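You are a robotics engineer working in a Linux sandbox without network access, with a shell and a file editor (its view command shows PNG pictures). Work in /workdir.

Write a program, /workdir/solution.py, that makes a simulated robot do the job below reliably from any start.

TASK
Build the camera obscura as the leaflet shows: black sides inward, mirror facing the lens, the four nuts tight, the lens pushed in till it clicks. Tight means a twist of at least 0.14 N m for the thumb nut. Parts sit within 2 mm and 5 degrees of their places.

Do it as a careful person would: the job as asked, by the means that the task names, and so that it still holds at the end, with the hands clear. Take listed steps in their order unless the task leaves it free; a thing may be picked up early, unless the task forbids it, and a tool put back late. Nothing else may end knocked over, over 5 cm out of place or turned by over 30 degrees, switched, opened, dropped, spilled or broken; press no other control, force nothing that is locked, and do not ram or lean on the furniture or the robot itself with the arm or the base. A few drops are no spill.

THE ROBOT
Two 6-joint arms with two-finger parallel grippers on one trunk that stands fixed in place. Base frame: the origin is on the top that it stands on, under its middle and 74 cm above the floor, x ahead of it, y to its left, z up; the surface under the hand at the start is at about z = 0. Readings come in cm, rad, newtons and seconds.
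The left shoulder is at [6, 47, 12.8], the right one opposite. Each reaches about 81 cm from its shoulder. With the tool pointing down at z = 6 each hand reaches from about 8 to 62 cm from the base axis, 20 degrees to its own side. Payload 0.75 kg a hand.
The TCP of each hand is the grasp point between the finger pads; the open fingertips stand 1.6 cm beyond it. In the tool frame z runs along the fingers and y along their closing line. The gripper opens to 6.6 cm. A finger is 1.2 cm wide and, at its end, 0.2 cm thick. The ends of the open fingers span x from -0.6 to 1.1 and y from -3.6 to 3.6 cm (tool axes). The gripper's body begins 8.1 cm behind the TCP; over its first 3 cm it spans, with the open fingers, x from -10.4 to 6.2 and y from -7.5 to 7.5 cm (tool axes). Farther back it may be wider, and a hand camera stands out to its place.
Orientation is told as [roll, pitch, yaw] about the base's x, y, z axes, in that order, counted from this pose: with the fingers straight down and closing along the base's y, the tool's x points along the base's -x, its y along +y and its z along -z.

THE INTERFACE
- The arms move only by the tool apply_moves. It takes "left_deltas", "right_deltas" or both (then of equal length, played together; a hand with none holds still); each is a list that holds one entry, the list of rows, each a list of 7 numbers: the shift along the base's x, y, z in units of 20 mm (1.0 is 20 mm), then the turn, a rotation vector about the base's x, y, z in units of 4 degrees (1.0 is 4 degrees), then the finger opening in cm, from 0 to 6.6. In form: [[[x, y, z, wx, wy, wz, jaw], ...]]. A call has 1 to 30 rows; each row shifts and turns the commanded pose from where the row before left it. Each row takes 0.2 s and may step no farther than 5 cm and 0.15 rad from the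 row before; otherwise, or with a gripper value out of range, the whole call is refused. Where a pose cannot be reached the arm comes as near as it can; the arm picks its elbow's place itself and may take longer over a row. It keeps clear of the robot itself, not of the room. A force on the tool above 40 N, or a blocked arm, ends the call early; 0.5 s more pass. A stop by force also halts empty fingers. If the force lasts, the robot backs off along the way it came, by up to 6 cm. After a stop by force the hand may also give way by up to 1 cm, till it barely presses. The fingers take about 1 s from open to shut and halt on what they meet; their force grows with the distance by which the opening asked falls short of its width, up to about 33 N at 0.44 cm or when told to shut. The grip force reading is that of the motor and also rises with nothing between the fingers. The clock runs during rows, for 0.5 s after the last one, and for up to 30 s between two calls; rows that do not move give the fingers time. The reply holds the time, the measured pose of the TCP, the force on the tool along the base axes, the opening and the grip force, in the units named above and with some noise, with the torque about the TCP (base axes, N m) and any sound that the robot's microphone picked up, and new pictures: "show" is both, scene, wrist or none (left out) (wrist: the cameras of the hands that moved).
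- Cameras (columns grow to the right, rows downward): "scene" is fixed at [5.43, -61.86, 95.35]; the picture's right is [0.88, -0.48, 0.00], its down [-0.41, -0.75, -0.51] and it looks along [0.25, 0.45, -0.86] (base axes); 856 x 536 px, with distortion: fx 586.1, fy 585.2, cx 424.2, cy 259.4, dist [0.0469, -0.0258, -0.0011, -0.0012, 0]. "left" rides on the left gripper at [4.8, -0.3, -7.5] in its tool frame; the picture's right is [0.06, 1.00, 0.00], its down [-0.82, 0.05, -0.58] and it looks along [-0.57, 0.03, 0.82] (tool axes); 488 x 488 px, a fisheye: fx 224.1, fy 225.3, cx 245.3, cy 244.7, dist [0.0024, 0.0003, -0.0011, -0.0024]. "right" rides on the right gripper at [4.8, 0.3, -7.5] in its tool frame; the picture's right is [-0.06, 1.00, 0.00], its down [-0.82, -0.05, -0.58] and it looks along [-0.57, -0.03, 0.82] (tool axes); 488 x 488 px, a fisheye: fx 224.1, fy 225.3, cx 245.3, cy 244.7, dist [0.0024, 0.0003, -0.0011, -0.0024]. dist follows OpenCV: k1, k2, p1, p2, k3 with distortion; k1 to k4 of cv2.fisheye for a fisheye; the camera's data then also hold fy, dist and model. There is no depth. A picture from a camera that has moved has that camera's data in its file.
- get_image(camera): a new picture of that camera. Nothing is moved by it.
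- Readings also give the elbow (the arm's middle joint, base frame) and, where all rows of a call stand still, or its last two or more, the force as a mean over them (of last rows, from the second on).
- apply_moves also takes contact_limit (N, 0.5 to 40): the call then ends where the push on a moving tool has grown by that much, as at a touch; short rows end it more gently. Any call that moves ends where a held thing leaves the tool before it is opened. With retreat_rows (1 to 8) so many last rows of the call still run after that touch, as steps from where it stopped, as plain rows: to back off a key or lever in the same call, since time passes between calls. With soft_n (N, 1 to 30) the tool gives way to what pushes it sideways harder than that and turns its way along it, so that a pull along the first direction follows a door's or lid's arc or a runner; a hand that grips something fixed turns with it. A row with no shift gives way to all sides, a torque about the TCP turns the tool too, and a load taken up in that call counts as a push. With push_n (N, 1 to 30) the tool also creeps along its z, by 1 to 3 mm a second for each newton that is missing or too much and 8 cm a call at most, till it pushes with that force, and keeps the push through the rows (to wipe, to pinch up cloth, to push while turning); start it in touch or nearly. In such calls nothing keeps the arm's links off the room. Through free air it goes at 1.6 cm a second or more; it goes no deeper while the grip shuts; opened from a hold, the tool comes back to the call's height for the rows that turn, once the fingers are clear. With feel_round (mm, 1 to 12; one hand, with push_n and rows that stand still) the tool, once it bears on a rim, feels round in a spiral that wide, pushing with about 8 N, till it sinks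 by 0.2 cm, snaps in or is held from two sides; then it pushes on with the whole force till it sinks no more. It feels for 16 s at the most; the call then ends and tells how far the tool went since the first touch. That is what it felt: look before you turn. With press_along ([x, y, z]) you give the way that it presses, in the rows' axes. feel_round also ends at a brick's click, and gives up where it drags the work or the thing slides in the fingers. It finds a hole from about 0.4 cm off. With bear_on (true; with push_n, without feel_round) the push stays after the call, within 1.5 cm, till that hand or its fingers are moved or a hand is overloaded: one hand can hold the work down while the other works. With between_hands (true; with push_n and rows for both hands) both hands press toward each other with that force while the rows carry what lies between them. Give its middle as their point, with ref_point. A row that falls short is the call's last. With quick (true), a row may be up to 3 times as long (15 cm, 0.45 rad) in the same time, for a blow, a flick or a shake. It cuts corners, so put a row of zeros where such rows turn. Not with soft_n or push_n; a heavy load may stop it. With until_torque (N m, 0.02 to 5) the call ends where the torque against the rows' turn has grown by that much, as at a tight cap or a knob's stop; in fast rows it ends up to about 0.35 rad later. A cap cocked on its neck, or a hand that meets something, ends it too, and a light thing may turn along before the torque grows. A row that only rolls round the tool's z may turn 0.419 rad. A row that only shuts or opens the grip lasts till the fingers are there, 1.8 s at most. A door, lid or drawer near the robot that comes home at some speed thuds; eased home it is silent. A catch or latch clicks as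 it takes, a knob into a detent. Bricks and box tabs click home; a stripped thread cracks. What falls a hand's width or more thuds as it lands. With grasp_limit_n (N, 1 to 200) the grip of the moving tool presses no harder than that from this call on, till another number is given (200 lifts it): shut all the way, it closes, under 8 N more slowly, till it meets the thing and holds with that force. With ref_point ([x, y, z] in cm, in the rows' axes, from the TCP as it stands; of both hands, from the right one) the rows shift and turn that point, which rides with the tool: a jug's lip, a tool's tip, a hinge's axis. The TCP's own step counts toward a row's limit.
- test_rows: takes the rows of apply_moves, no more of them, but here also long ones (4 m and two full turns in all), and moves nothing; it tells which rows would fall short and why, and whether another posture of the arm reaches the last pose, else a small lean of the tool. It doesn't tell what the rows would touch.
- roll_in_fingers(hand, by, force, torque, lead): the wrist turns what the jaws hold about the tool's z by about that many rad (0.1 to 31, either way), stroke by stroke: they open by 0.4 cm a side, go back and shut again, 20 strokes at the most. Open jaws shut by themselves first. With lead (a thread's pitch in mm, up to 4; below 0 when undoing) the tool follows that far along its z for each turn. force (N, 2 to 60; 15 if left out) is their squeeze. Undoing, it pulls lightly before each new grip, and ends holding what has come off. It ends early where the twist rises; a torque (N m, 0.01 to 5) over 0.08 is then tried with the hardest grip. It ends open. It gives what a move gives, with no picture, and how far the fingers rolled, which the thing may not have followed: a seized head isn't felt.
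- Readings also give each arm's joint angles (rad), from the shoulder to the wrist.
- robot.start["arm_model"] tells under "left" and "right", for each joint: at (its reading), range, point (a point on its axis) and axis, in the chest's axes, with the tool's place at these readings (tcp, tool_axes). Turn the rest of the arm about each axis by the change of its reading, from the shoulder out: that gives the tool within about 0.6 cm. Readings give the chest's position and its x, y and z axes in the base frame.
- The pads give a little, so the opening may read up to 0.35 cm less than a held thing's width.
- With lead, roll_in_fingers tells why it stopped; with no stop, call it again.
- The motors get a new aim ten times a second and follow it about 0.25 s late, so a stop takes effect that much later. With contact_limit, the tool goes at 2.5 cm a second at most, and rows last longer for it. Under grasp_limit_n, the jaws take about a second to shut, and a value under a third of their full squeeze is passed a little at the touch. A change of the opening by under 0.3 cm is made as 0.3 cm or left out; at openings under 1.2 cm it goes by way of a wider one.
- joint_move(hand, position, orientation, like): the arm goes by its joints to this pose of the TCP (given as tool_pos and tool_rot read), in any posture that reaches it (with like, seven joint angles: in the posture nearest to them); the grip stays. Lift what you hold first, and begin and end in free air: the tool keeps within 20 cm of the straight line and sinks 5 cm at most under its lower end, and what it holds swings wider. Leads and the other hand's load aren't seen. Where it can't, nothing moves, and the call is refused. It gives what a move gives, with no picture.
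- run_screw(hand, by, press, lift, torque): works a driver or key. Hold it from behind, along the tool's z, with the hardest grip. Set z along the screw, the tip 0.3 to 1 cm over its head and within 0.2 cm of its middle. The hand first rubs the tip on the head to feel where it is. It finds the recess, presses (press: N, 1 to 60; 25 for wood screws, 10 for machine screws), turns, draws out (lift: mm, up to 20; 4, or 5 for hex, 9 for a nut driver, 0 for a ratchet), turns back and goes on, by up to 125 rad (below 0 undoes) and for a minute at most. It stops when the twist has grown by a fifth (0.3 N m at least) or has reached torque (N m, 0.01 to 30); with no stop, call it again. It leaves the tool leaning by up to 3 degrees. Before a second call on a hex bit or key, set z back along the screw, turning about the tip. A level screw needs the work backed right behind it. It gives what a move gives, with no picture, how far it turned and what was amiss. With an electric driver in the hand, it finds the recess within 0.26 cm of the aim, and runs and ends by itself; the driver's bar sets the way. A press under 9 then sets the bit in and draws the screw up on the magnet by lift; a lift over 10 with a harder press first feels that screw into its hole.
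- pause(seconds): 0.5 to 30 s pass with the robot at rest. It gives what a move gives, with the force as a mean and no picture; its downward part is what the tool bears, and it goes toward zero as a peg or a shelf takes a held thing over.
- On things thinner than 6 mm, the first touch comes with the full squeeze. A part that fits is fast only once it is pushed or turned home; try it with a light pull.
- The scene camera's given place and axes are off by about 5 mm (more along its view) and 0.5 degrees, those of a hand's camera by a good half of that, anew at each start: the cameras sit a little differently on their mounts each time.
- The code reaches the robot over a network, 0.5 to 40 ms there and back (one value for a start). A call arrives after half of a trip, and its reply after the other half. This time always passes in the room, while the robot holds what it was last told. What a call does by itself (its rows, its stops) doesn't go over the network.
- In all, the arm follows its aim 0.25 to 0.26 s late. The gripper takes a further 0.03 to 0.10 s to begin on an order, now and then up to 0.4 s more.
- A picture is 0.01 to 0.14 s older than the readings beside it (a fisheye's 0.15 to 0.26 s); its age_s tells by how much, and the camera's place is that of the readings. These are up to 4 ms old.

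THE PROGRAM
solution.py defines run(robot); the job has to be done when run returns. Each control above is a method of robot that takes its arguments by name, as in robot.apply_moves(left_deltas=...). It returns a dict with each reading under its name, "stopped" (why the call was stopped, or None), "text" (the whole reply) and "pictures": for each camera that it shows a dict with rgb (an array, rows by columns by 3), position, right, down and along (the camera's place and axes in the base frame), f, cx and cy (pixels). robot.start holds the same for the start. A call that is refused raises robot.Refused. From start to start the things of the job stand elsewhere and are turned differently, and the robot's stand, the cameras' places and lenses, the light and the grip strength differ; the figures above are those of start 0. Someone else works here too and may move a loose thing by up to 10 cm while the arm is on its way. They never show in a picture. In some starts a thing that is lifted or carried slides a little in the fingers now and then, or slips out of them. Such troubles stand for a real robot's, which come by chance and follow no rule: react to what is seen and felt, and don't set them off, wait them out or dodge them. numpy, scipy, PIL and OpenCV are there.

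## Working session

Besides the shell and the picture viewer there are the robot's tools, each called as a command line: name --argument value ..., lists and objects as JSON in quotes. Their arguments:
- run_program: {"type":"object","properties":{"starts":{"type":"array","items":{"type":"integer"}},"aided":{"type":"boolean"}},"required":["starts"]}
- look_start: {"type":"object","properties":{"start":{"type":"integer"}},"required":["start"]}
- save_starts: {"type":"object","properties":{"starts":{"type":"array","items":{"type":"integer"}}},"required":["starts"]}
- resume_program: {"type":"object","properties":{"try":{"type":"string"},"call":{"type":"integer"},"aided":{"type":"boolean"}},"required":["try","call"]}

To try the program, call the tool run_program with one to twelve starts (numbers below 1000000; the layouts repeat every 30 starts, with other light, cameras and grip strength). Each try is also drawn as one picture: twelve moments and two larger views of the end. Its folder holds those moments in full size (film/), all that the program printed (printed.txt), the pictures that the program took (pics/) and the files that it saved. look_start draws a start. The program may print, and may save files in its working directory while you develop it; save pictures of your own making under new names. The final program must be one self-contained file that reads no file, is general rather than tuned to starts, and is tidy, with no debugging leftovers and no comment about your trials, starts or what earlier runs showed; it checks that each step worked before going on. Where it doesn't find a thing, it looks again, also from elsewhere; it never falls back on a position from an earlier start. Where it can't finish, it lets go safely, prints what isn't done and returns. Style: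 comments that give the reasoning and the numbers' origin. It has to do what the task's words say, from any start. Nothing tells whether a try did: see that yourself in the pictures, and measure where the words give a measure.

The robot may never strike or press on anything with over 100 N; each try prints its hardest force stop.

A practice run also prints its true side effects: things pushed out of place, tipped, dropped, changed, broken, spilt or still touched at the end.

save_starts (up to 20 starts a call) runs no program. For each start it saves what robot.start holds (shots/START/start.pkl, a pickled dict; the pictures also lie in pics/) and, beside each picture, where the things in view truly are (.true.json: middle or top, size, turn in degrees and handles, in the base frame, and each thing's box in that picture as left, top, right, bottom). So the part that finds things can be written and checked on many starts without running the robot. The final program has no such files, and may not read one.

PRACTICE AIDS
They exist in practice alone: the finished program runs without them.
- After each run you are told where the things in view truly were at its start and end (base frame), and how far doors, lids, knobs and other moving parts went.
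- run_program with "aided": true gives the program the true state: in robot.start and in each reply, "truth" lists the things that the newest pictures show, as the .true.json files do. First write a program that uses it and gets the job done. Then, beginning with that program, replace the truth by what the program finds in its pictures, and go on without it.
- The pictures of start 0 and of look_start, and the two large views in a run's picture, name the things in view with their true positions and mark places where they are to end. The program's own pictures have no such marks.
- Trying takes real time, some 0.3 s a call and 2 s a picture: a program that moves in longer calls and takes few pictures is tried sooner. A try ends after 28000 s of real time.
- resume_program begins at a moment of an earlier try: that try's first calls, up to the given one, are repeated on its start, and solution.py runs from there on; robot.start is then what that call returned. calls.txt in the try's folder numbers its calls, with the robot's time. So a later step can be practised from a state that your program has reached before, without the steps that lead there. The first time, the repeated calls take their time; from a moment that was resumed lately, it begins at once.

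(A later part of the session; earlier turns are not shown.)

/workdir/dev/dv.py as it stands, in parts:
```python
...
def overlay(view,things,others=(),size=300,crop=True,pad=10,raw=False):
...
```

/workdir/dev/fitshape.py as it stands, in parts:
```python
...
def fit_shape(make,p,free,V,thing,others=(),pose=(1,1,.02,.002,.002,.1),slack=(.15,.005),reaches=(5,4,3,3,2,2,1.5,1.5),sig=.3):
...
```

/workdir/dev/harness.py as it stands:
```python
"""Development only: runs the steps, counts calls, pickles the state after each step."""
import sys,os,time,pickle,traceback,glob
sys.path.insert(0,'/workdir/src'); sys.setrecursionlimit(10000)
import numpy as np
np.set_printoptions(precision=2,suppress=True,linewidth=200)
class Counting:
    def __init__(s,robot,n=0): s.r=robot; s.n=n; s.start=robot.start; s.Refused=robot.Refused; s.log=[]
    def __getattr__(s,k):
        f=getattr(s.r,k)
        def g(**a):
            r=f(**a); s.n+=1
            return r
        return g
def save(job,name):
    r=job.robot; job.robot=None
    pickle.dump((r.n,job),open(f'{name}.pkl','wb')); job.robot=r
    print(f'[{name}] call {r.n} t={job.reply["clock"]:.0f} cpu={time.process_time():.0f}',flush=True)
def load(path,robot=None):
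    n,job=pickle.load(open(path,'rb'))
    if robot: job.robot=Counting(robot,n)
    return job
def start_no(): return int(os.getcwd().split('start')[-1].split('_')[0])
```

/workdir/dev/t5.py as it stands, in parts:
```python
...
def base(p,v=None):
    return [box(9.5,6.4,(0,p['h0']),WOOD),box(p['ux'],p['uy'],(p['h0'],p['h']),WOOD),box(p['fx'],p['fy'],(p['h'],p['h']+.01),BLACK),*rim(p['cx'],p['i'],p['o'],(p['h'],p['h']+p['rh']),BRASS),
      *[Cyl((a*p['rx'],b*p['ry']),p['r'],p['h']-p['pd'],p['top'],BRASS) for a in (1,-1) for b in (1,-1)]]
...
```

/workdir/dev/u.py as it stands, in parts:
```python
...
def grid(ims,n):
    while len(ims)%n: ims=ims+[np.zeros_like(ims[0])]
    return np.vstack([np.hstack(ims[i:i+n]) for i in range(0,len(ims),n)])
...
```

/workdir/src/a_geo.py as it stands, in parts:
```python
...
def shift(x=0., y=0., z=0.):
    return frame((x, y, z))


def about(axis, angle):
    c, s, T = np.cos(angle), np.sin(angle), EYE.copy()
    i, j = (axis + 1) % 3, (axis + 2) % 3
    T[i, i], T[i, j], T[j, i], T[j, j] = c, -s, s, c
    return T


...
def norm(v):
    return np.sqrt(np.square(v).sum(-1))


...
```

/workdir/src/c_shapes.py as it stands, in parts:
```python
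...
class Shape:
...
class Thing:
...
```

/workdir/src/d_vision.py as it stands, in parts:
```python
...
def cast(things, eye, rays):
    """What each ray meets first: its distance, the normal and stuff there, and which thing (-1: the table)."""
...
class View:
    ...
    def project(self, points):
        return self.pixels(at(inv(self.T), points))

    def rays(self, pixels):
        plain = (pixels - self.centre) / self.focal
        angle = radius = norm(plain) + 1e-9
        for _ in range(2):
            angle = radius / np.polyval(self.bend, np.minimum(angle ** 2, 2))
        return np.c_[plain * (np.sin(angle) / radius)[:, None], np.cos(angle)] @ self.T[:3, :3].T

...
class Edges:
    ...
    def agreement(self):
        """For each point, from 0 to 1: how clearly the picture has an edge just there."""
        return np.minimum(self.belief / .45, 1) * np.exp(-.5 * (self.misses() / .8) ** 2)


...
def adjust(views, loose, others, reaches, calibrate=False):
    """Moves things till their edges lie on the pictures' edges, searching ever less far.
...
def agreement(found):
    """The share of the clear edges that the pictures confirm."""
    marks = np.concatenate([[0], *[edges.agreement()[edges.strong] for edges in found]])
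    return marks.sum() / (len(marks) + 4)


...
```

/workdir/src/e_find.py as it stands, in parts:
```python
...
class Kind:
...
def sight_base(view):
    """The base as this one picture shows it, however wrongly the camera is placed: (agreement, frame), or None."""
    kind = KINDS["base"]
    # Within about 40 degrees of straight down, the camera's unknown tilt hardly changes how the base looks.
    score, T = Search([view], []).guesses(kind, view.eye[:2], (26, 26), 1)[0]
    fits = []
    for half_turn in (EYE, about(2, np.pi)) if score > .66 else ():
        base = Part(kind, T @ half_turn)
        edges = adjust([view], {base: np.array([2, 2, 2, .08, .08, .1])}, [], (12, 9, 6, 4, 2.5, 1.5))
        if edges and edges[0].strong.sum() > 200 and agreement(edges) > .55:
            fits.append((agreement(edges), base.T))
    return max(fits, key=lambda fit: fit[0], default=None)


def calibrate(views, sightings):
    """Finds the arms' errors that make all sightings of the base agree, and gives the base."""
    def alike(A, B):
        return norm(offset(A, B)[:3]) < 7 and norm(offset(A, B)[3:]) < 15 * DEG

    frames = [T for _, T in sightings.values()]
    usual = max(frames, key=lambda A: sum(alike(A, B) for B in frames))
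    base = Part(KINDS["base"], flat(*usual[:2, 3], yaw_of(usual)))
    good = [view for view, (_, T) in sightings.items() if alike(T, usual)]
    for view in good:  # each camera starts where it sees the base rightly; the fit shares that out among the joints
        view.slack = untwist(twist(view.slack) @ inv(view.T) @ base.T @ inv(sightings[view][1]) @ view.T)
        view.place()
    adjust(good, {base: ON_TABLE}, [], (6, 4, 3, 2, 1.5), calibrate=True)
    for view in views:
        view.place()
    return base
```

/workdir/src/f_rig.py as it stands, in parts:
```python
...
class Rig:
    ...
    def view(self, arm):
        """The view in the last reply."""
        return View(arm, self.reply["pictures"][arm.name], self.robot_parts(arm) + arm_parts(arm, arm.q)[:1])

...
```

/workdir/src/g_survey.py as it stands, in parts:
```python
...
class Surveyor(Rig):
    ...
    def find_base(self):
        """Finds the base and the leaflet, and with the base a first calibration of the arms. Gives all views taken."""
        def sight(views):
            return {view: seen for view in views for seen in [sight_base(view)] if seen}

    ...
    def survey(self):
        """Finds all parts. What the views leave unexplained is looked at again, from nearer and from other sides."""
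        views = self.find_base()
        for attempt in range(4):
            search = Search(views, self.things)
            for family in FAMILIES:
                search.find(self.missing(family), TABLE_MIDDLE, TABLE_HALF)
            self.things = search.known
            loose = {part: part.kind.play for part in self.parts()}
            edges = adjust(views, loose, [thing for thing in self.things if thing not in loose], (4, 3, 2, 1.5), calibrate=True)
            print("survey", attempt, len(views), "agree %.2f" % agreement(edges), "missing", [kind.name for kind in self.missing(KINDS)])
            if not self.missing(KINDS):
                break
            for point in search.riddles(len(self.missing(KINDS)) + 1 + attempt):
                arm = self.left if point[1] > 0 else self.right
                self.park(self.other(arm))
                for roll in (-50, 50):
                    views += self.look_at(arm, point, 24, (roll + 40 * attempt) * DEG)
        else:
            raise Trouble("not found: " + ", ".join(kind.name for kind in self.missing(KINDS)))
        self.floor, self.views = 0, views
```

run_program --starts '[0,4,9,13,15,22,24,26]'

```text
start 0: the program ran to its end; ended at 932 s after 203 calls; force stops 0; side effects: none; picture: runs/012_start0/film.png
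truly, at the start (base frame, cm): camera base middle [25.4, -7.8, 5.5], turned -3.0 degrees; mirror block middle [30.5, -53.0, 3.1], turned -109.0 degrees; grooved post middle [55.8, 18.9, 4.0], turned -66.0 degrees; grooved post middle [19.7, 12.7, 4.0], turned -174.0 degrees; grooved post middle [37.1, 32.0, 4.0], turned -128.0 degrees; grooved post middle [32.2, 18.8, 4.0], turned -178.0 degrees; side panel middle [27.5, 11.8, 4.6], turned -102.0 degrees; side panel middle [39.4, 11.5, 4.6], turned -65.0 degrees; end panel middle [30.4, 29.8, 4.6], turned -99.0 degrees; lens board middle [16.6, 20.3, 4.6], turned -80.0 degrees; top plate middle [21.8, -32.9, 1.4], turned -11.0 degrees; frosted screen middle [59.4, -44.5, 0.7], turned -105.0 degrees; viewing hood middle [44.3, -26.4, 2.8], turned 35.0 degrees; thumb nut middle [36.9, 24.7, 0.6], turned 29.0 degrees; thumb nut middle [35.1, -35.2, 0.6], turned 101.0 degrees; thumb nut middle [43.6, -15.5, 0.6], turned -164.0 degrees
truly, at the end (base frame, cm): camera base middle [25.4, -7.8, 5.5], turned -3.0 degrees; mirror block middle [30.5, -53.0, 3.1], turned -109.0 degrees; grooved post middle [55.8, 18.9, 4.0], turned -66.0 degrees; grooved post middle [19.7, 12.7, 4.0], turned -174.0 degrees; grooved post middle [37.1, 32.0, 4.0], turned -128.0 degrees; grooved post middle [32.2, 18.8, 4.0], turned -178.0 degrees; side panel middle [27.5, 11.8, 4.6], turned -102.0 degrees; side panel middle [39.4, 11.5, 4.6], turned -65.0 degrees; end panel middle [30.4, 29.8, 4.6], turned -99.0 degrees; lens board middle [16.6, 20.3, 4.6], turned -80.0 degrees; top plate middle [21.8, -32.9, 1.4], turned -11.0 degrees; frosted screen middle [59.4, -44.5, 0.7], turned -105.0 degrees; viewing hood middle [44.3, -26.4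, 2.8], turned 35.0 degrees; thumb nut middle [36.9, 24.7, 0.6], turned 29.0 degrees; thumb nut middle [35.1, -35.2, 0.6], turned 101.0 degrees; thumb nut middle [43.6, -15.5, 0.6], turned -164.0 degrees
survey 0 30 agree 0.50 missing ['top plate', 'side panel', 'side panel', 'lens board', 'end panel', 'hood', 'mirror block', 'lens', 'screen', 'post', 'post', 'post', 'post', 'nut', 'nut', 'nut', 'nut']
survey 1 65 agree 0.48 missing ['top plate', 'side panel', 'side panel', 'lens board', 'end panel', 'hood', 'mirror block', 'lens', 'screen', 'post', 'post', 'post', 'nut', 'nut', 'nut', 'nut']
survey 2 101 agree 0.54 missing ['top plate', 'side panel', 'side panel', 'lens board', 'end panel', 'hood', 'mirror block', 'lens', 'screen', 'post', 'post', 'post', 'nut', 'nut', 'nut', 'nut']
survey 3 139 agree 0.65 missing ['top plate', 'lens board', 'hood', 'mirror block', 'lens', 'screen', 'nut', 'nut', 'nut']
TROUBLE not found: top plate, lens board, hood, mirror block, lens, screen, nut, nut, nut
WRONG post [ -6.71 -59.59   3.99] [-26.41 -72.29  -0.01   0.     0.     3.08]
WRONG end panel [16.81 21.13  4.5 ] [-13.49  -8.65  -0.1    0.04   0.    -2.78]
[0.01 1.01] [0.16 0.23] leaflet [ 57.  -16.5]
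[survey] call 203 t=932 cpu=125

start 4: the program ran to its end; ended at 642 s after 151 calls; force stops 0; side effects: none; picture: runs/012_start4/film.png
truly, at the start (base frame, cm): camera base middle [24.0, 15.1, 5.5], turned -135.0 degrees; mirror block middle [28.7, -22.6, 3.1], turned -76.0 degrees; grooved post middle [46.6, 10.0, 4.0], turned 57.0 degrees; grooved post middle [51.4, 60.3, 4.0], turned 129.0 degrees; grooved post middle [44.5, 51.3, 4.0], turned -33.0 degrees; grooved post middle [42.7, 24.0, 4.0], turned 71.0 degrees; side panel middle [26.0, 35.4, 4.6], turned -88.0 degrees; side panel middle [35.2, 40.1, 4.6], turned -80.0 degrees; end panel middle [44.4, 43.6, 4.6], turned -73.0 degrees; lens board middle [20.0, 55.4, 4.6], turned -109.0 degrees; top plate middle [16.9, -7.1, 1.4], turned -7.0 degrees; frosted screen middle [17.6, -22.0, 0.7], turned 91.0 degrees; viewing hood middle [42.8, -12.5, 2.8], turned 77.0 degrees; thumb nut middle [39.9, 10.7, 0.6], turned 86.0 degrees; thumb nut middle [52.2, 16.6, 0.6], turned 109.0 degrees; thumb nut middle [45.0, -0.3, 0.6], turned 142.0 degrees
truly, at the end (base frame, cm): camera base middle [24.0, 15.1, 5.5], turned -135.0 degrees; mirror block middle [28.7, -22.6, 3.1], turned -76.0 degrees; grooved post middle [46.6, 10.0, 4.0], turned 57.0 degrees; grooved post middle [51.4, 60.3, 4.0], turned 129.0 degrees; grooved post middle [44.5, 51.3, 4.0], turned -33.0 degrees; grooved post middle [42.7, 24.0, 4.0], turned 71.0 degrees; side panel middle [26.0, 35.4, 4.6], turned -88.0 degrees; side panel middle [35.2, 40.1, 4.6], turned -80.0 degrees; end panel middle [44.4, 43.6, 4.6], turned -73.0 degrees; lens board middle [20.0, 55.4, 4.6], turned -109.0 degrees; top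 plate middle [16.9, -7.1, 1.4], turned -7.0 degrees; frosted screen middle [17.6, -22.0, 0.7], turned 91.0 degrees; viewing hood middle [42.8, -12.5, 2.8], turned 77.0 degrees; thumb nut middle [39.9, 10.7, 0.6], turned 86.0 degrees; thumb nut middle [52.2, 16.6, 0.6], turned 109.0 degrees; thumb nut middle [45.0, -0.3, 0.6], turned 142.0 degrees
survey 0 32 agree 0.67 missing ['side panel', 'side panel', 'lens board', 'end panel', 'hood', 'post', 'post', 'post', 'post', 'nut', 'nut', 'nut', 'nut']
survey 1 60 agree 0.66 missing ['side panel', 'lens board', 'end panel', 'post', 'post', 'post', 'post', 'nut', 'nut']
survey 2 82 agree 0.65 missing ['side panel', 'lens board', 'post', 'post', 'post', 'post', 'nut', 'nut']
survey 3 104 agree 0.65 missing ['lens board', 'post', 'post', 'post', 'nut', 'nut']
TROUBLE not found: lens board, post, post, post, nut, nut
WRONG base [25.78 15.35  5.64] [ 1.78  0.24  0.14 -0.   -0.   -0.01]
WRONG mirror block [ 29.73 -22.57   3.09] [ 1.03  0.03 -0.01 -0.   -0.    1.55]
WRONG side panel [37.69 40.25  4.5 ] [ 2.5   0.16 -0.1   0.   -0.   -0.03]
WRONG nut [41.65 10.58  0.54] [ 1.75 -0.12 -0.06  0.   -0.   -1.37]
WRONG nut [46.6  -0.64  0.55] [ 1.6  -0.34 -0.05  0.    0.   -2.66]
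WRONG end panel [46.98 43.52  4.65] [ 2.69 -0.04  0.05  0.01 -0.03 -0.02]
WRONG post [48.37  9.76  3.98] [ 1.78 -0.24 -0.02  0.   -0.   -0.05]
WRONG side panel [28.25 35.75  4.45] [ 2.24  0.34 -0.15 -0.    0.   -0.02]
[1.16 0.11] [0.16 0.26] leaflet [60.  13.5]
[survey] call 151 t=642 cpu=84

start 9: the program ran to its end; ended at 560 s after 124 calls; force stops 0; side effects: none; picture: runs/012_start9/film.png
truly, at the start (base frame, cm): camera base middle [35.0, -13.0, 5.5], turned -13.0 degrees; mirror block middle [25.2, -53.4, 3.1], turned -67.0 degrees; grooved post middle [41.6, 7.4, 4.0], turned -28.0 degrees; grooved post middle [38.2, 37.8, 4.0], turned 64.0 degrees; grooved post middle [42.8, 28.3, 4.0], turned 82.0 degrees; grooved post middle [39.7, -0.6, 4.0], turned 19.0 degrees; side panel middle [15.0, 3.2, 4.6], turned -83.0 degrees; side panel middle [29.4, 9.3, 4.6], turned -67.0 degrees; end panel middle [33.0, 26.4, 4.6], turned -111.0 degrees; lens board middle [11.4, 27.9, 4.6], turned -78.0 degrees; top plate middle [23.4, -33.7, 1.4], turned 45.0 degrees; frosted screen middle [67.6, -44.6, 0.7], turned 36.0 degrees; viewing hood middle [44.4, -39.3, 2.8], turned 49.0 degrees; thumb nut middle [43.8, 13.0, 0.6], turned 2.0 degrees; thumb nut middle [12.2, -7.3, 0.6], turned -3.0 degrees; thumb nut middle [50.0, -21.0, 0.6], turned -157.0 degrees
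truly, at the end (base frame, cm): camera base middle [35.0, -13.0, 5.5], turned -13.0 degrees; mirror block middle [25.2, -53.4, 3.1], turned -67.0 degrees; grooved post middle [41.6, 7.4, 4.0], turned -28.0 degrees; grooved post middle [38.2, 37.8, 4.0], turned 64.0 degrees; grooved post middle [42.8, 28.3, 4.0], turned 82.0 degrees; grooved post middle [39.7, -0.6, 4.0], turned 19.0 degrees; side panel middle [15.0, 3.2, 4.6], turned -83.0 degrees; side panel middle [29.4, 9.3, 4.6], turned -67.0 degrees; end panel middle [33.0, 26.4, 4.6], turned -111.0 degrees; lens board middle [11.4, 27.9, 4.6], turned -78.0 degrees; top plate middle [23.4, -33.7, 1.4], turned 45.0 degrees; frosted screen middle [67.6, -44.6, 0.7], turned 36.0 degrees; viewing hood middle [44.4, -39.3, 2.8], turned 49.0 degrees; thumb nut middle [43.8, 13.0, 0.6], turned 2.0 degrees; thumb nut middle [12.2, -7.3, 0.6], turned -3.0 degrees; thumb nut middle [50.0, -21.0, 0.6], turned -157.0 degrees
survey 0 31 agree 0.62 missing ['top plate', 'side panel', 'side panel', 'hood', 'mirror block', 'lens', 'screen', 'post', 'post', 'post', 'nut', 'nut']
survey 1 57 agree 0.67 missing ['top plate', 'side panel', 'hood', 'mirror block', 'lens', 'screen', 'nut', 'nut']
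survey 2 76 agree 0.72 missing ['side panel', 'hood', 'mirror block', 'lens', 'screen', 'nut', 'nut']
survey 3 94 agree 0.76 missing ['side panel', 'nut']
TROUBLE not found: side panel, nut
WRONG end panel [15.87  0.46  4.57] [-17.16 -25.94  -0.03   0.     0.01   0.48]
WRONG nut [ 39.66 -31.17   0.58] [-10.34 -10.17  -0.02   0.    -0.     2.63]
[ 0.65 -0.03] [0.16 0.17] leaflet [ 54. -11.]
[survey] call 124 t=560 cpu=94

start 13: the program ran to its end; ended at 386 s after 90 calls; force stops 0; side effects: none; picture: runs/012_start13/film.png
truly, at the start (base frame, cm): camera base middle [16.0, -11.1, 5.5], turned -6.0 degrees; mirror block middle [23.9, -50.3, 3.1], turned -64.0 degrees; grooved post middle [36.0, -4.0, 4.0], turned -18.0 degrees; grooved post middle [26.5, 20.8, 4.0], turned -115.0 degrees; grooved post middle [18.5, 25.7, 4.0], turned -41.0 degrees; grooved post middle [43.6, 16.3, 4.0], turned -134.0 degrees; side panel middle [20.3, 6.9, 4.6], turned -104.0 degrees; side panel middle [29.9, 6.5, 4.6], turned -64.0 degrees; end panel middle [25.8, 27.6, 4.6], turned -93.0 degrees; lens board middle [11.1, 25.2, 4.6], turned -94.0 degrees; top plate middle [24.4, -38.4, 1.4], turned 9.0 degrees; frosted screen middle [38.8, -57.5, 0.7], turned -40.0 degrees; viewing hood middle [45.3, -37.1, 2.8], turned -40.0 degrees; thumb nut middle [41.6, -18.4, 0.6], turned -87.0 degrees; thumb nut middle [32.4, -25.2, 0.6], turned 13.0 degrees; thumb nut middle [42.3, -4.5, 0.6], turned -127.0 degrees
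truly, at the end (base frame, cm): camera base middle [16.0, -11.1, 5.5], turned -6.0 degrees; mirror block middle [23.9, -50.3, 3.1], turned -64.0 degrees; grooved post middle [36.0, -4.0, 4.0], turned -18.0 degrees; grooved post middle [26.5, 20.8, 4.0], turned -115.0 degrees; grooved post middle [18.5, 25.7, 4.0], turned -41.0 degrees; grooved post middle [43.6, 16.3, 4.0], turned -134.0 degrees; side panel middle [20.3, 6.9, 4.6], turned -104.0 degrees; side panel middle [29.9, 6.5, 4.6], turned -64.0 degrees; end panel middle [25.8, 27.6, 4.6], turned -93.0 degrees; lens board middle [11.1, 25.2, 4.6], turned -94.0 degrees; top plate middle [24.4, -38.4, 1.4], turned 9.0 degrees; frosted screen middle [38.8, -57.5, 0.7], turned -40.0 degrees; viewing hood middle [45.3, -37.1, 2.8], turned -40.0 degrees; thumb nut middle [41.6, -18.4, 0.6], turned -87.0 degrees; thumb nut middle [32.4, -25.2, 0.6], turned 13.0 degrees; thumb nut middle [42.3, -4.5, 0.6], turned -127.0 degrees
survey 0 32 agree 0.72 missing ['top plate', 'side panel', 'hood', 'mirror block', 'lens', 'screen', 'nut', 'nut', 'nut', 'nut']
survey 1 54 agree 0.69 missing ['top plate', 'hood', 'lens', 'screen', 'nut', 'nut', 'nut']
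survey 2 70 agree 0.73 missing ['hood', 'lens', 'screen', 'nut', 'nut']
survey 3 86 agree 0.80 missing []
WRONG nut [ 31.23 -15.74   0.56] [-1.17  9.46 -0.04  0.   -0.   -0.38]
[ 0.09 -0.14] [0.07 0.13] leaflet [50. -5.]
[survey] call 90 t=386 cpu=77

start 15: the program ran to its end; ended at 196 s after 45 calls; force stops 0; side effects: none; picture: runs/012_start15/film.png
truly, at the start (base frame, cm): camera base middle [38.2, -10.9, 5.5], turned -84.0 degrees; mirror block middle [22.0, -42.5, 3.1], turned -111.0 degrees; grooved post middle [47.1, 6.1, 4.0], turned -177.0 degrees; grooved post middle [51.8, 28.0, 4.0], turned 12.0 degrees; grooved post middle [24.8, -9.2, 4.0], turned 27.0 degrees; grooved post middle [37.1, 39.1, 4.0], turned 125.0 degrees; side panel middle [24.9, 15.1, 4.6], turned -114.0 degrees; side panel middle [36.3, 15.1, 4.6], turned -110.0 degrees; end panel middle [48.2, 20.9, 4.6], turned -76.0 degrees; lens board middle [14.9, 26.4, 4.6], turned -94.0 degrees; top plate middle [39.4, -33.6, 1.4], turned 56.0 degrees; frosted screen middle [7.9, -22.9, 0.7], turned -96.0 degrees; viewing hood middle [22.0, -19.5, 2.8], turned -31.0 degrees; thumb nut middle [18.6, -3.2, 0.6], turned -63.0 degrees; thumb nut middle [59.0, -33.6, 0.6], turned 106.0 degrees; thumb nut middle [49.2, -10.2, 0.6], turned 34.0 degrees
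truly, at the end (base frame, cm): camera base middle [38.2, -10.9, 5.5], turned -84.0 degrees; mirror block middle [22.0, -42.5, 3.1], turned -111.0 degrees; grooved post middle [47.1, 6.1, 4.0], turned -177.0 degrees; grooved post middle [51.8, 28.0, 4.0], turned 12.0 degrees; grooved post middle [24.8, -9.2, 4.0], turned 27.0 degrees; grooved post middle [37.1, 39.1, 4.0], turned 125.0 degrees; side panel middle [24.9, 15.1, 4.6], turned -114.0 degrees; side panel middle [36.3, 15.1, 4.6], turned -110.0 degrees; end panel middle [48.2, 20.9, 4.6], turned -76.0 degrees; lens board middle [14.9, 26.4, 4.6], turned -94.0 degrees; top plate middle [39.4, -33.6, 1.4], turned 56.0 degrees; frosted screen middle [7.9, -22.9, 0.7], turned -96.0 degrees; viewing hood middle [22.0, -19.5, 2.8], turned -31.0 degrees; thumb nut middle [18.6, -3.2, 0.6], turned -63.0 degrees; thumb nut middle [59.0, -33.6, 0.6], turned 106.0 degrees; thumb nut middle [57.1, -41.3, 0.6], turned -23.0 degrees
survey 0 31 agree 0.78 missing ['lens board', 'lens', 'screen', 'post', 'nut', 'nut', 'nut']
survey 1 47 agree 0.79 missing []
WRONG nut [ 57.11 -41.91   0.58] [-1.89 -8.31 -0.02  0.    0.   -1.8 ]
[ 0.19 -0.32] [0.15 0.14] leaflet [58.5 -5. ]
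[survey] call 45 t=196 cpu=41

start 22: the program ran to its end; ended at 129 s after 30 calls; force stops 0; side effects: none; picture: runs/012_start22/film.png
truly, at the start (base frame, cm): camera base middle [15.9, 0.6, 5.5], turned 0.0 degrees; mirror block middle [13.9, -32.3, 3.1], turned -84.0 degrees; grooved post middle [45.7, 40.5, 4.0], turned 173.0 degrees; grooved post middle [30.2, 17.1, 4.0], turned 37.0 degrees; grooved post middle [25.5, 19.2, 4.0], turned -46.0 degrees; grooved post middle [33.5, 12.5, 4.0], turned -161.0 degrees; side panel middle [13.2, 25.8, 4.6], turned -92.0 degrees; side panel middle [27.1, 30.3, 4.6], turned -86.0 degrees; end panel middle [29.0, 42.5, 4.6], turned -100.0 degrees; lens board middle [-1.2, 31.2, 4.6], turned -108.0 degrees; top plate middle [12.8, -16.8, 1.4], turned -86.0 degrees; frosted screen middle [26.0, -14.5, 0.7], turned 113.0 degrees; viewing hood middle [43.0, -28.7, 2.8], turned 121.0 degrees; thumb nut middle [-4.9, 10.2, 0.6], turned 40.0 degrees; thumb nut middle [20.5, 15.3, 0.6], turned -112.0 degrees; thumb nut middle [-1.5, -10.5, 0.6], turned 83.0 degrees
truly, at the end (base frame, cm): camera base middle [15.9, 0.6, 5.5], turned 0.0 degrees; mirror block middle [13.9, -32.3, 3.1], turned -84.0 degrees; grooved post middle [45.7, 40.5, 4.0], turned 173.0 degrees; grooved post middle [30.2, 17.1, 4.0], turned 37.0 degrees; grooved post middle [25.5, 19.2, 4.0], turned -46.0 degrees; grooved post middle [33.5, 12.5, 4.0], turned -161.0 degrees; side panel middle [13.2, 25.8, 4.6], turned -92.0 degrees; side panel middle [27.1, 30.3, 4.6], turned -86.0 degrees; end panel middle [29.0, 42.5, 4.6], turned -100.0 degrees; lens board middle [-1.2, 31.2, 4.6], turned -108.0 degrees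; top plate middle [12.8, -16.8, 1.4], turned -86.0 degrees; frosted screen middle [26.0, -14.5, 0.7], turned 113.0 degrees; viewing hood middle [43.0, -28.7, 2.8], turned 121.0 degrees; thumb nut middle [-4.9, 10.2, 0.6], turned 40.0 degrees; thumb nut middle [20.5, 15.3, 0.6], turned -112.0 degrees; thumb nut middle [-1.5, -10.5, 0.6], turned 83.0 degrees
survey 0 35 agree 0.78 missing []
WRONG nut [31.76  6.75  0.57] [11.26 -8.55 -0.03 -0.    0.    1.93]
[ 0.02 -0.05] [0.08 0.1 ] leaflet [41.   8.5]
[survey] call 30 t=129 cpu=34

start 24: the program ran to its end; ended at 728 s after 170 calls; force stops 0; side effects: none; picture: runs/012_start24/film.png
truly, at the start (base frame, cm): camera base middle [17.8, -8.7, 5.5], turned -102.0 degrees; mirror block middle [27.6, -45.2, 3.1], turned -94.0 degrees; grooved post middle [26.8, 5.2, 4.0], turned 148.0 degrees; grooved post middle [36.1, -16.0, 4.0], turned 80.0 degrees; grooved post middle [13.9, 19.2, 4.0], turned -11.0 degrees; grooved post middle [35.9, 9.7, 4.0], turned -45.0 degrees; side panel middle [7.9, 9.7, 4.6], turned -60.0 degrees; side panel middle [18.5, 13.3, 4.6], turned -90.0 degrees; end panel middle [26.6, 17.8, 4.6], turned -88.0 degrees; lens board middle [6.7, 29.8, 4.6], turned -56.0 degrees; top plate middle [21.8, -31.9, 1.4], turned -165.0 degrees; frosted screen middle [-4.3, -29.0, 0.7], turned -68.0 degrees; viewing hood middle [22.8, -59.9, 2.8], turned -81.0 degrees; thumb nut middle [37.3, -22.9, 0.6], turned 71.0 degrees; thumb nut middle [-1.7, -21.6, 0.6], turned 85.0 degrees; thumb nut middle [30.9, -19.6, 0.6], turned -100.0 degrees
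truly, at the end (base frame, cm): camera base middle [17.8, -8.7, 5.5], turned -102.0 degrees; mirror block middle [27.6, -45.2, 3.1], turned -94.0 degrees; grooved post middle [26.8, 5.2, 4.0], turned 148.0 degrees; grooved post middle [36.1, -16.0, 4.0], turned 80.0 degrees; grooved post middle [13.9, 19.2, 4.0], turned -11.0 degrees; grooved post middle [35.9, 9.7, 4.0], turned -45.0 degrees; side panel middle [7.9, 9.7, 4.6], turned -60.0 degrees; side panel middle [18.5, 13.3, 4.6], turned -90.0 degrees; end panel middle [26.6, 17.8, 4.6], turned -88.0 degrees; lens board middle [6.7, 29.8, 4.6], turned -56.0 degrees; top plate middle [21.8, -31.9, 1.4], turned -165.0 degrees; frosted screen middle [-4.3, -29.0, 0.7], turned -68.0 degrees; viewing hood middle [22.8, -59.9, 2.8], turned -81.0 degrees; thumb nut middle [3.1, -9.7, 0.6], turned 68.0 degrees; thumb nut middle [37.3, -22.9, 0.6], turned 71.0 degrees; thumb nut middle [-1.7, -21.6, 0.6], turned 85.0 degrees
survey 0 33 agree 0.57 missing ['top plate', 'side panel', 'side panel', 'lens board', 'end panel', 'hood', 'mirror block', 'lens', 'screen', 'post', 'post', 'post', 'nut', 'nut', 'nut']
survey 1 63 agree 0.45 missing ['top plate', 'side panel', 'side panel', 'lens board', 'end panel', 'hood', 'mirror block', 'lens', 'screen', 'post', 'post', 'post', 'nut', 'nut', 'nut']
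survey 2 93 agree 0.46 missing ['side panel', 'side panel', 'lens board', 'end panel', 'hood', 'mirror block', 'lens', 'screen', 'post', 'post', 'nut', 'nut', 'nut']
survey 3 121 agree 0.52 missing ['side panel', 'lens board', 'screen', 'post', 'post', 'nut', 'nut', 'nut']
TROUBLE not found: side panel, lens board, screen, post, post, nut, nut, nut
WRONG base [16.3  -9.42  5.62] [-1.49 -0.75  0.12 -0.   -0.    0.02]
WRONG post [24.95  4.7   3.98] [-1.83 -0.5  -0.02  0.   -0.   -1.55]
WRONG nut [  1.66 -10.77   0.56] [ 3.36 10.83 -0.04 -0.    0.   -1.61]
[-0.65 -0.57] [0.28 0.37] leaflet [46.5 -8.5]
[survey] call 170 t=728 cpu=112

start 26: the program ran to its end; ended at 888 s after 203 calls; force stops 0; side effects: none; picture: runs/012_start26/film.png
truly, at the start (base frame, cm): camera base middle [35.9, -4.3, 5.5], turned -82.0 degrees; mirror block middle [8.2, -30.2, 3.1], turned -109.0 degrees; grooved post middle [25.0, 5.6, 4.0], turned 167.0 degrees; grooved post middle [36.7, 43.4, 4.0], turned -145.0 degrees; grooved post middle [8.9, 34.0, 4.0], turned 135.0 degrees; grooved post middle [22.6, 14.3, 4.0], turned 3.0 degrees; side panel middle [12.1, 17.0, 4.6], turned -77.0 degrees; side panel middle [28.8, 16.5, 4.6], turned -87.0 degrees; end panel middle [31.8, 31.3, 4.6], turned -87.0 degrees; lens board middle [21.1, 37.3, 4.6], turned -71.0 degrees; top plate middle [22.4, -25.6, 1.4], turned -87.0 degrees; frosted screen middle [55.8, -36.3, 0.7], turned 88.0 degrees; viewing hood middle [39.3, -27.0, 2.8], turned -116.0 degrees; thumb nut middle [37.9, 14.3, 0.6], turned 40.0 degrees; thumb nut middle [6.3, -4.6, 0.6], turned 110.0 degrees; thumb nut middle [6.9, -10.2, 0.6], turned -55.0 degrees
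truly, at the end (base frame, cm): camera base middle [35.9, -4.3, 5.5], turned -82.0 degrees; mirror block middle [8.2, -30.2, 3.1], turned -109.0 degrees; grooved post middle [25.0, 5.6, 4.0], turned 167.0 degrees; grooved post middle [36.7, 43.4, 4.0], turned -145.0 degrees; grooved post middle [8.9, 34.0, 4.0], turned 135.0 degrees; grooved post middle [22.6, 14.3, 4.0], turned 3.0 degrees; side panel middle [12.1, 17.0, 4.6], turned -77.0 degrees; side panel middle [28.8, 16.5, 4.6], turned -87.0 degrees; end panel middle [31.8, 31.3, 4.6], turned -87.0 degrees; lens board middle [21.1, 37.3, 4.6], turned -71.0 degrees; top plate middle [22.4, -25.6, 1.4], turned -87.0 degrees; frosted screen middle [55.8, -36.3, 0.7], turned 88.0 degrees; viewing hood middle [39.3, -27.0, 2.8], turned -116.0 degrees; thumb nut middle [37.9, 14.3, 0.6], turned 40.0 degrees; thumb nut middle [6.3, -4.6, 0.6], turned 110.0 degrees; thumb nut middle [6.9, -10.2, 0.6], turned -55.0 degrees
e panel', 'lens board', 'end panel', 'hood', 'mirror block', 'lens', 'screen', 'post', 'post', 'post', 'nut', 'nut', 'nut', 'nut']
survey 2 96 agree 0.31 missing ['top plate', 'side panel', 'side panel', 'lens board', 'end panel', 'hood', 'mirror block', 'lens', 'screen', 'post', 'post', 'post', 'nut', 'nut', 'nut']
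   stop: clock: 657.8 left_tool_pos: [-8.69, 7.27, 18.6] left_tool_rot: [0.061, -0.299, -2.476] left_wrist_force: [3.3, 15.9, 0.1] left_wrist_torque: [-0.72, -0.04, 0.49] left_finger_gap: 6.59 left_grip_force:
survey 3 131 agree 0.32 missing ['top plate', 'side panel', 'side panel', 'lens board', 'end panel', 'hood', 'screen', 'post', 'post', 'post', 'nut', 'nut', 'nut']
   stop: clock: 817.3 left_tool_pos: [-3.06, 7.2, 20.1] left_tool_rot: [0.215, -0.166, -2.892] left_wrist_force: [20.4, 24.4, 13.6] left_wrist_torque: [-1.51, 0.69, 0.83] left_finger_gap: 6.29 left_grip_force:
TROUBLE not found: top plate, side panel, side panel, lens board, end panel, hood, screen, post, post, post, nut, nut, nut
WRONG base [34.19 -0.78  5.44] [-1.71  3.61 -0.05  0.02 -0.    0.06]
WRONG post [22.82  8.46  4.02] [-2.16  2.89  0.02  0.01  0.   -1.55]
WRONG nut [ 48.23 -16.02   0.6 ] [ 10.33 -30.32  -0.    -0.     0.    -0.6 ]
WRONG mirror block [  7.96 -28.37   3.08] [-0.24  1.83 -0.02  0.   -0.    1.63]
  return _methods._mean(a, axis=axis, dtype=dtype,
  ret = ret.dtype.type(ret / rcount)
  ret = _var(a, axis=axis, dtype=dtype, out=out, ddof=ddof,
  arrmean = um.true_divide(arrmean, div, out=arrmean,
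  ret = ret.dtype.type(ret / rcount)
nan nan leaflet [51.5 -1.5]
[survey] call 203 t=888 cpu=115
```

```bash
cd /workdir; python - <<'E'
p='/workdir/src/e_find.py'; s=open(p).read()
s=s.replace('''however wrongly the camera is placed: (agreement, frame), or None."""''','''in the camera's own axes, however wrongly that is placed; or None."""''')
s=s.replace('''            fits.append((agreement(edges), base.T))
    return max(fits, key=lambda fit: fit[0], default=None)''','''            fits.append((agreement(edges), inv(view.T) @ base.T))
    return max(fits, key=lambda fit: fit[0], default=(0, None))[1]''')
s=s.replace('''    frames = [T for _, T in sightings.values()]
''','''    frames = [view.T @ T for view, T in sightings.items()]
''')
s=s.replace('''    good = [view for view, (_, T) in sightings.items() if alike(T, usual)]''','''    good = [view for view, T in zip(sightings, frames) if alike(T, usual)]''')
s=s.replace('''base.T @ inv(sightings[view][1]) @ view.T)''','''base.T @ inv(sightings[view]))''')
open(p,'w').write(s)
p='/workdir/src/g_survey.py'; s=open(p).read()
s=s.replace('if seen}','if seen is not None}')
s=s.replace('''        views = self.find_base()
''','''        views = self.views = self.find_base()
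''').replace("self.floor, self.views = 0, views","self.floor = 0")
open(p,'w').write(s)
E
cat > dev/t22.py <<'E'
from dv import *
from harness import *
from g_survey import *
ims=[]
for s in (22,13,15):
  job=load(f'/workdir/runs/012_start{s}/survey.pkl'); V=job.views
  for P in ((0,0,8),(0,0,25),(6,47,10)):
    v=min([v for v in V if norm(v.project(np.array(P,float))-[243,180])<170] or V,key=lambda v:norm(v.eye-P))
    im=v.rgb.copy(); c=(cast(list(v.robot),v.eye,v.rays(np.stack(np.meshgrid(np.arange(488.),np.arange(488.)),-1).reshape(-1,2)))[3]).reshape(488,488)
    e=(cv2.morphologyEx((c+1).astype(np.uint8),cv2.MORPH_GRADIENT,np.ones((2,2)))>0); im=np.clip(255*(im/255.)**.6,0,255).astype(np.uint8); im[e]=(255,0,0); ims.append(cv2.resize(im,(420,420),interpolation=cv2.INTER_AREA))
u.save('/workdir/a.png',u.grid(ims,3))
E
cd dev; python t22.py
```

```text
(no output)
```

View /workdir/a.png

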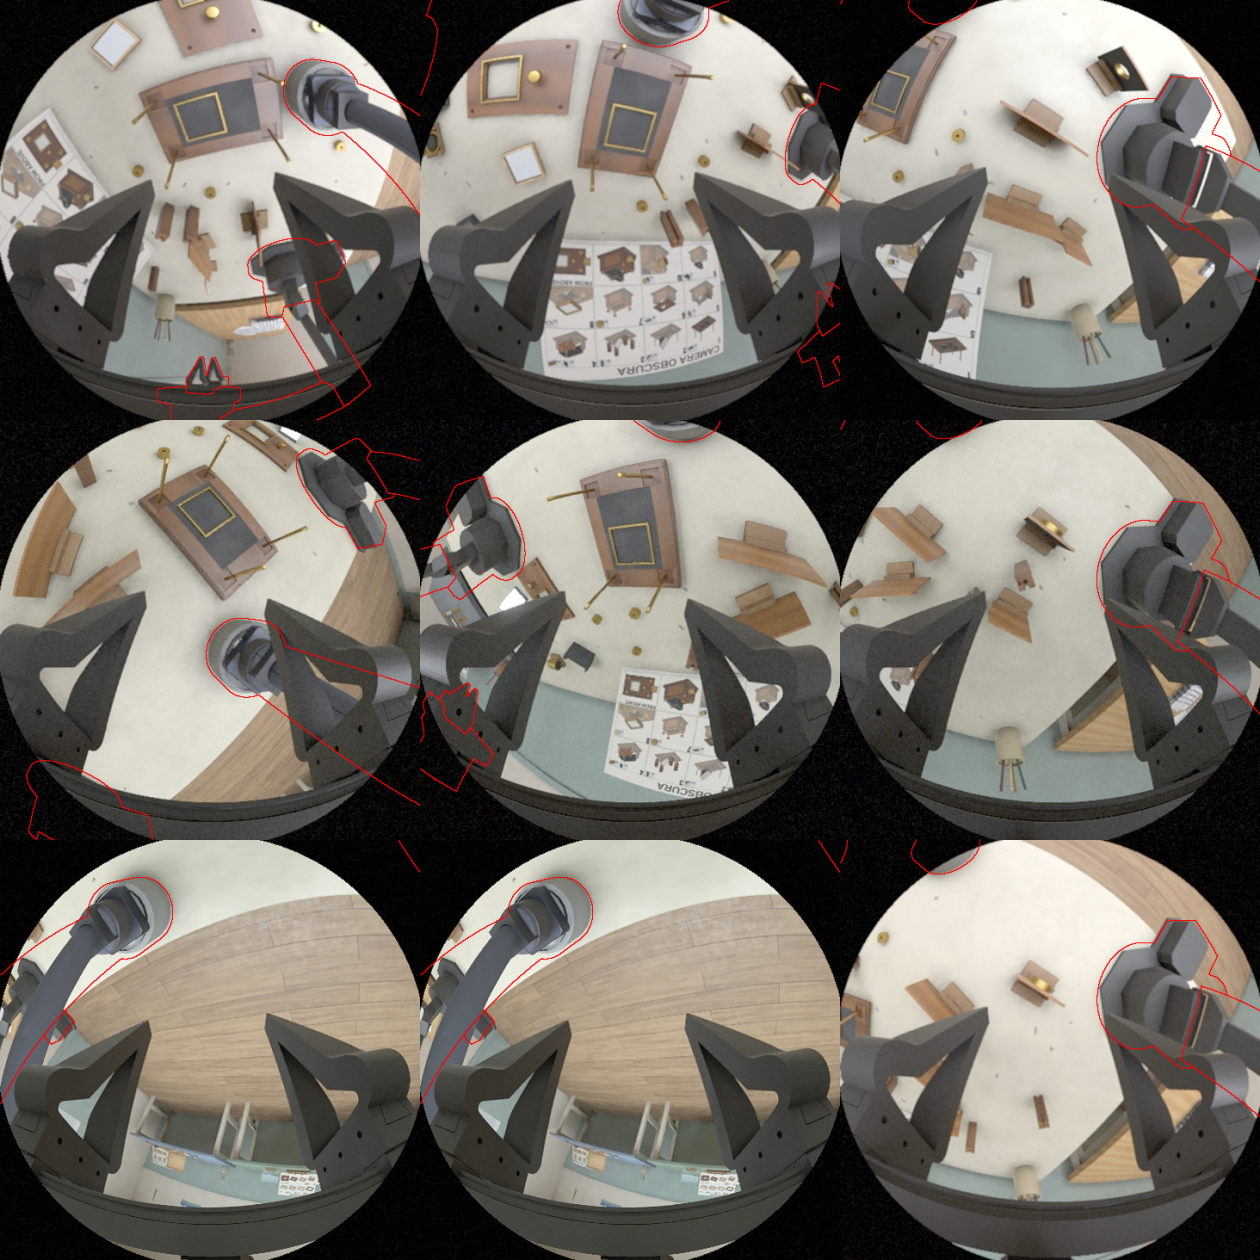

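```bash
cd /workdir; cat > dev/t23.py <<'E'
from fitshape import *
from harness import *
from g_survey import *
ims=[]
def mast(p): return Shape(Rod((p['x0'],p['y0']),p['r0'],0,p['h0'],ANY),Rod((p['x1'],p['y1']),p['r1'],10,34,BLACK))
for s in (22,13):
  job=load(f'/workdir/runs/012_start{s}/survey.pkl'); V=job.views
  V=sorted([v for v in V if norm(v.project(np.array((0,0,8.)))-[243,243])<215],key=lambda v:norm(v.eye-(0,0,8)))[:8]
  t=Thing(None,EYE.copy())
  p=fit_shape(mast,dict(x0=0,y0=0,r0=4.6,h0=3.,x1=-.3,y1=0,r1=1.9),['x0','y0','r0','h0','x1','y1','r1'],V,t,[],pose=(1e-4,)*6,slack=(.01,.0003),reaches=(10,8,6,5,4,3,2),sig=1)
  ims+=[overlay(v,[t],size=300) for v in V[:4]]
u.save('/workdir/a.png',u.grid([np.clip(255*(im/255.)**.6,0,255).astype(np.uint8) for im in ims],4))
E
cd dev; python t23.py
```

```text
{'x0': '0.044~0.031', 'y0': '0.013~0.021', 'r0': '4.847~0.019', 'h0': '4.341~0.047', 'x1': '-0.701~0.031', 'y1': '-0.037~0.024', 'r1': '1.859~0.019'} agree 0.11
{'x0': '0.176~0.032', 'y0': '-0.023~0.025', 'r0': '4.809~0.022', 'h0': '4.364~0.052', 'x1': '-0.674~0.040', 'y1': '0.218~0.046', 'r1': '1.874~0.030'} agree 0.12
```

View /workdir/a.png

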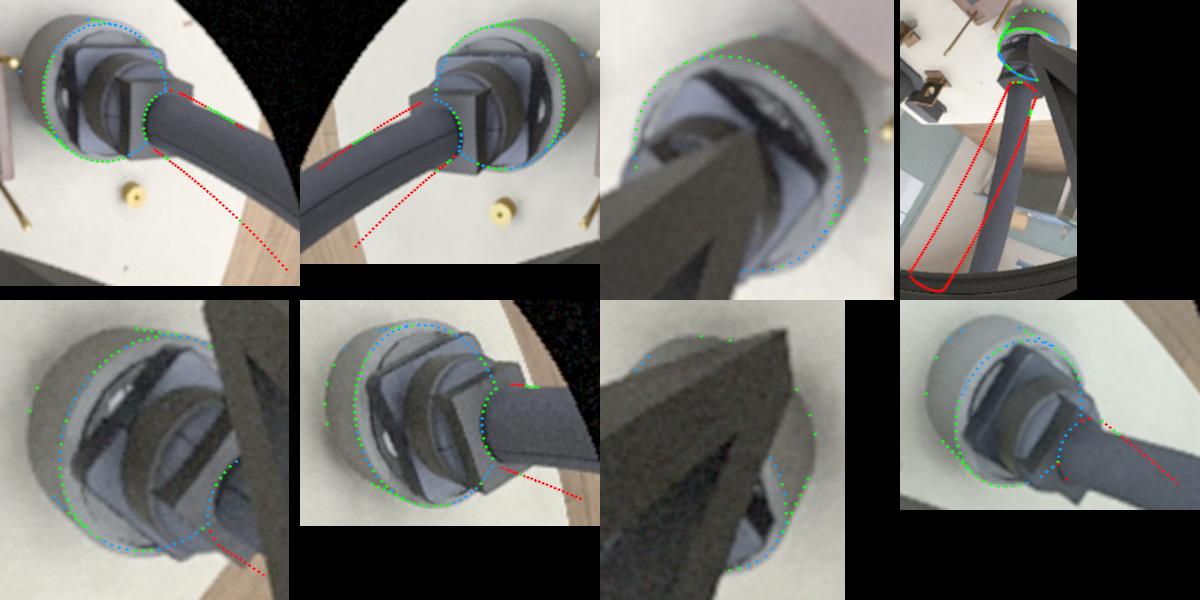

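```bash
cd /workdir; cat > dev/t23.py <<'E'
from fitshape import *
from harness import *
from g_survey import *
ims=[]
def mast(p): return Shape(Rod((0,0),p['r1'],2,30,BLACK))
for s in (22,13):
  job=load(f'/workdir/runs/012_start{s}/survey.pkl'); V=job.views
  V=sorted([v for v in V if norm(v.project(np.array((-2,0,15.)))-[243,243])<225],key=lambda v:norm(v.eye-(0,0,8)))[:10]
  best=(0,)
  for lean in (-16,-12,-8,-4,4):
    t=Thing(mast(dict(r1=1.6)),shift(-.5,0,10)@about(1,lean*DEG))
    a=agreement(adjust(V,{t:np.array([1,.3,1e-3,.02,.1,1e-3])},[],(20,14,10,8,6,4,3)))
    if a>best[0]: best=(a,t)
  t=best[1]
  p=fit_shape(mast,dict(r1=1.6),['r1'],V,t,[],pose=(1,.3,1e-3,.02,.1,1e-3),slack=(.01,.0003),reaches=(6,5,4,3,2),sig=1); print(t.T)
  ims+=[overlay(v,[t],size=300) for v in V[:4]]
u.save('/workdir/a.png',u.grid([np.clip(255*(im/255.)**.6,0,255).astype(np.uint8) for im in ims],4))
E
cd dev; python t23.py
```

```text
{'r1': '1.562~0.009'} agree 0.68
[[ 0.95 -0.   -0.32 -0.27]
 [ 0.    1.   -0.   -0.1 ]
 [ 0.32  0.    0.95 10.05]
 [ 0.    0.    0.    1.  ]]
{'r1': '1.573~0.014'} agree 0.63
[[ 0.95  0.   -0.32 -0.25]
 [ 0.    1.    0.   -0.08]
 [ 0.32 -0.    0.95  9.98]
 [ 0.    0.    0.    1.  ]]
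```

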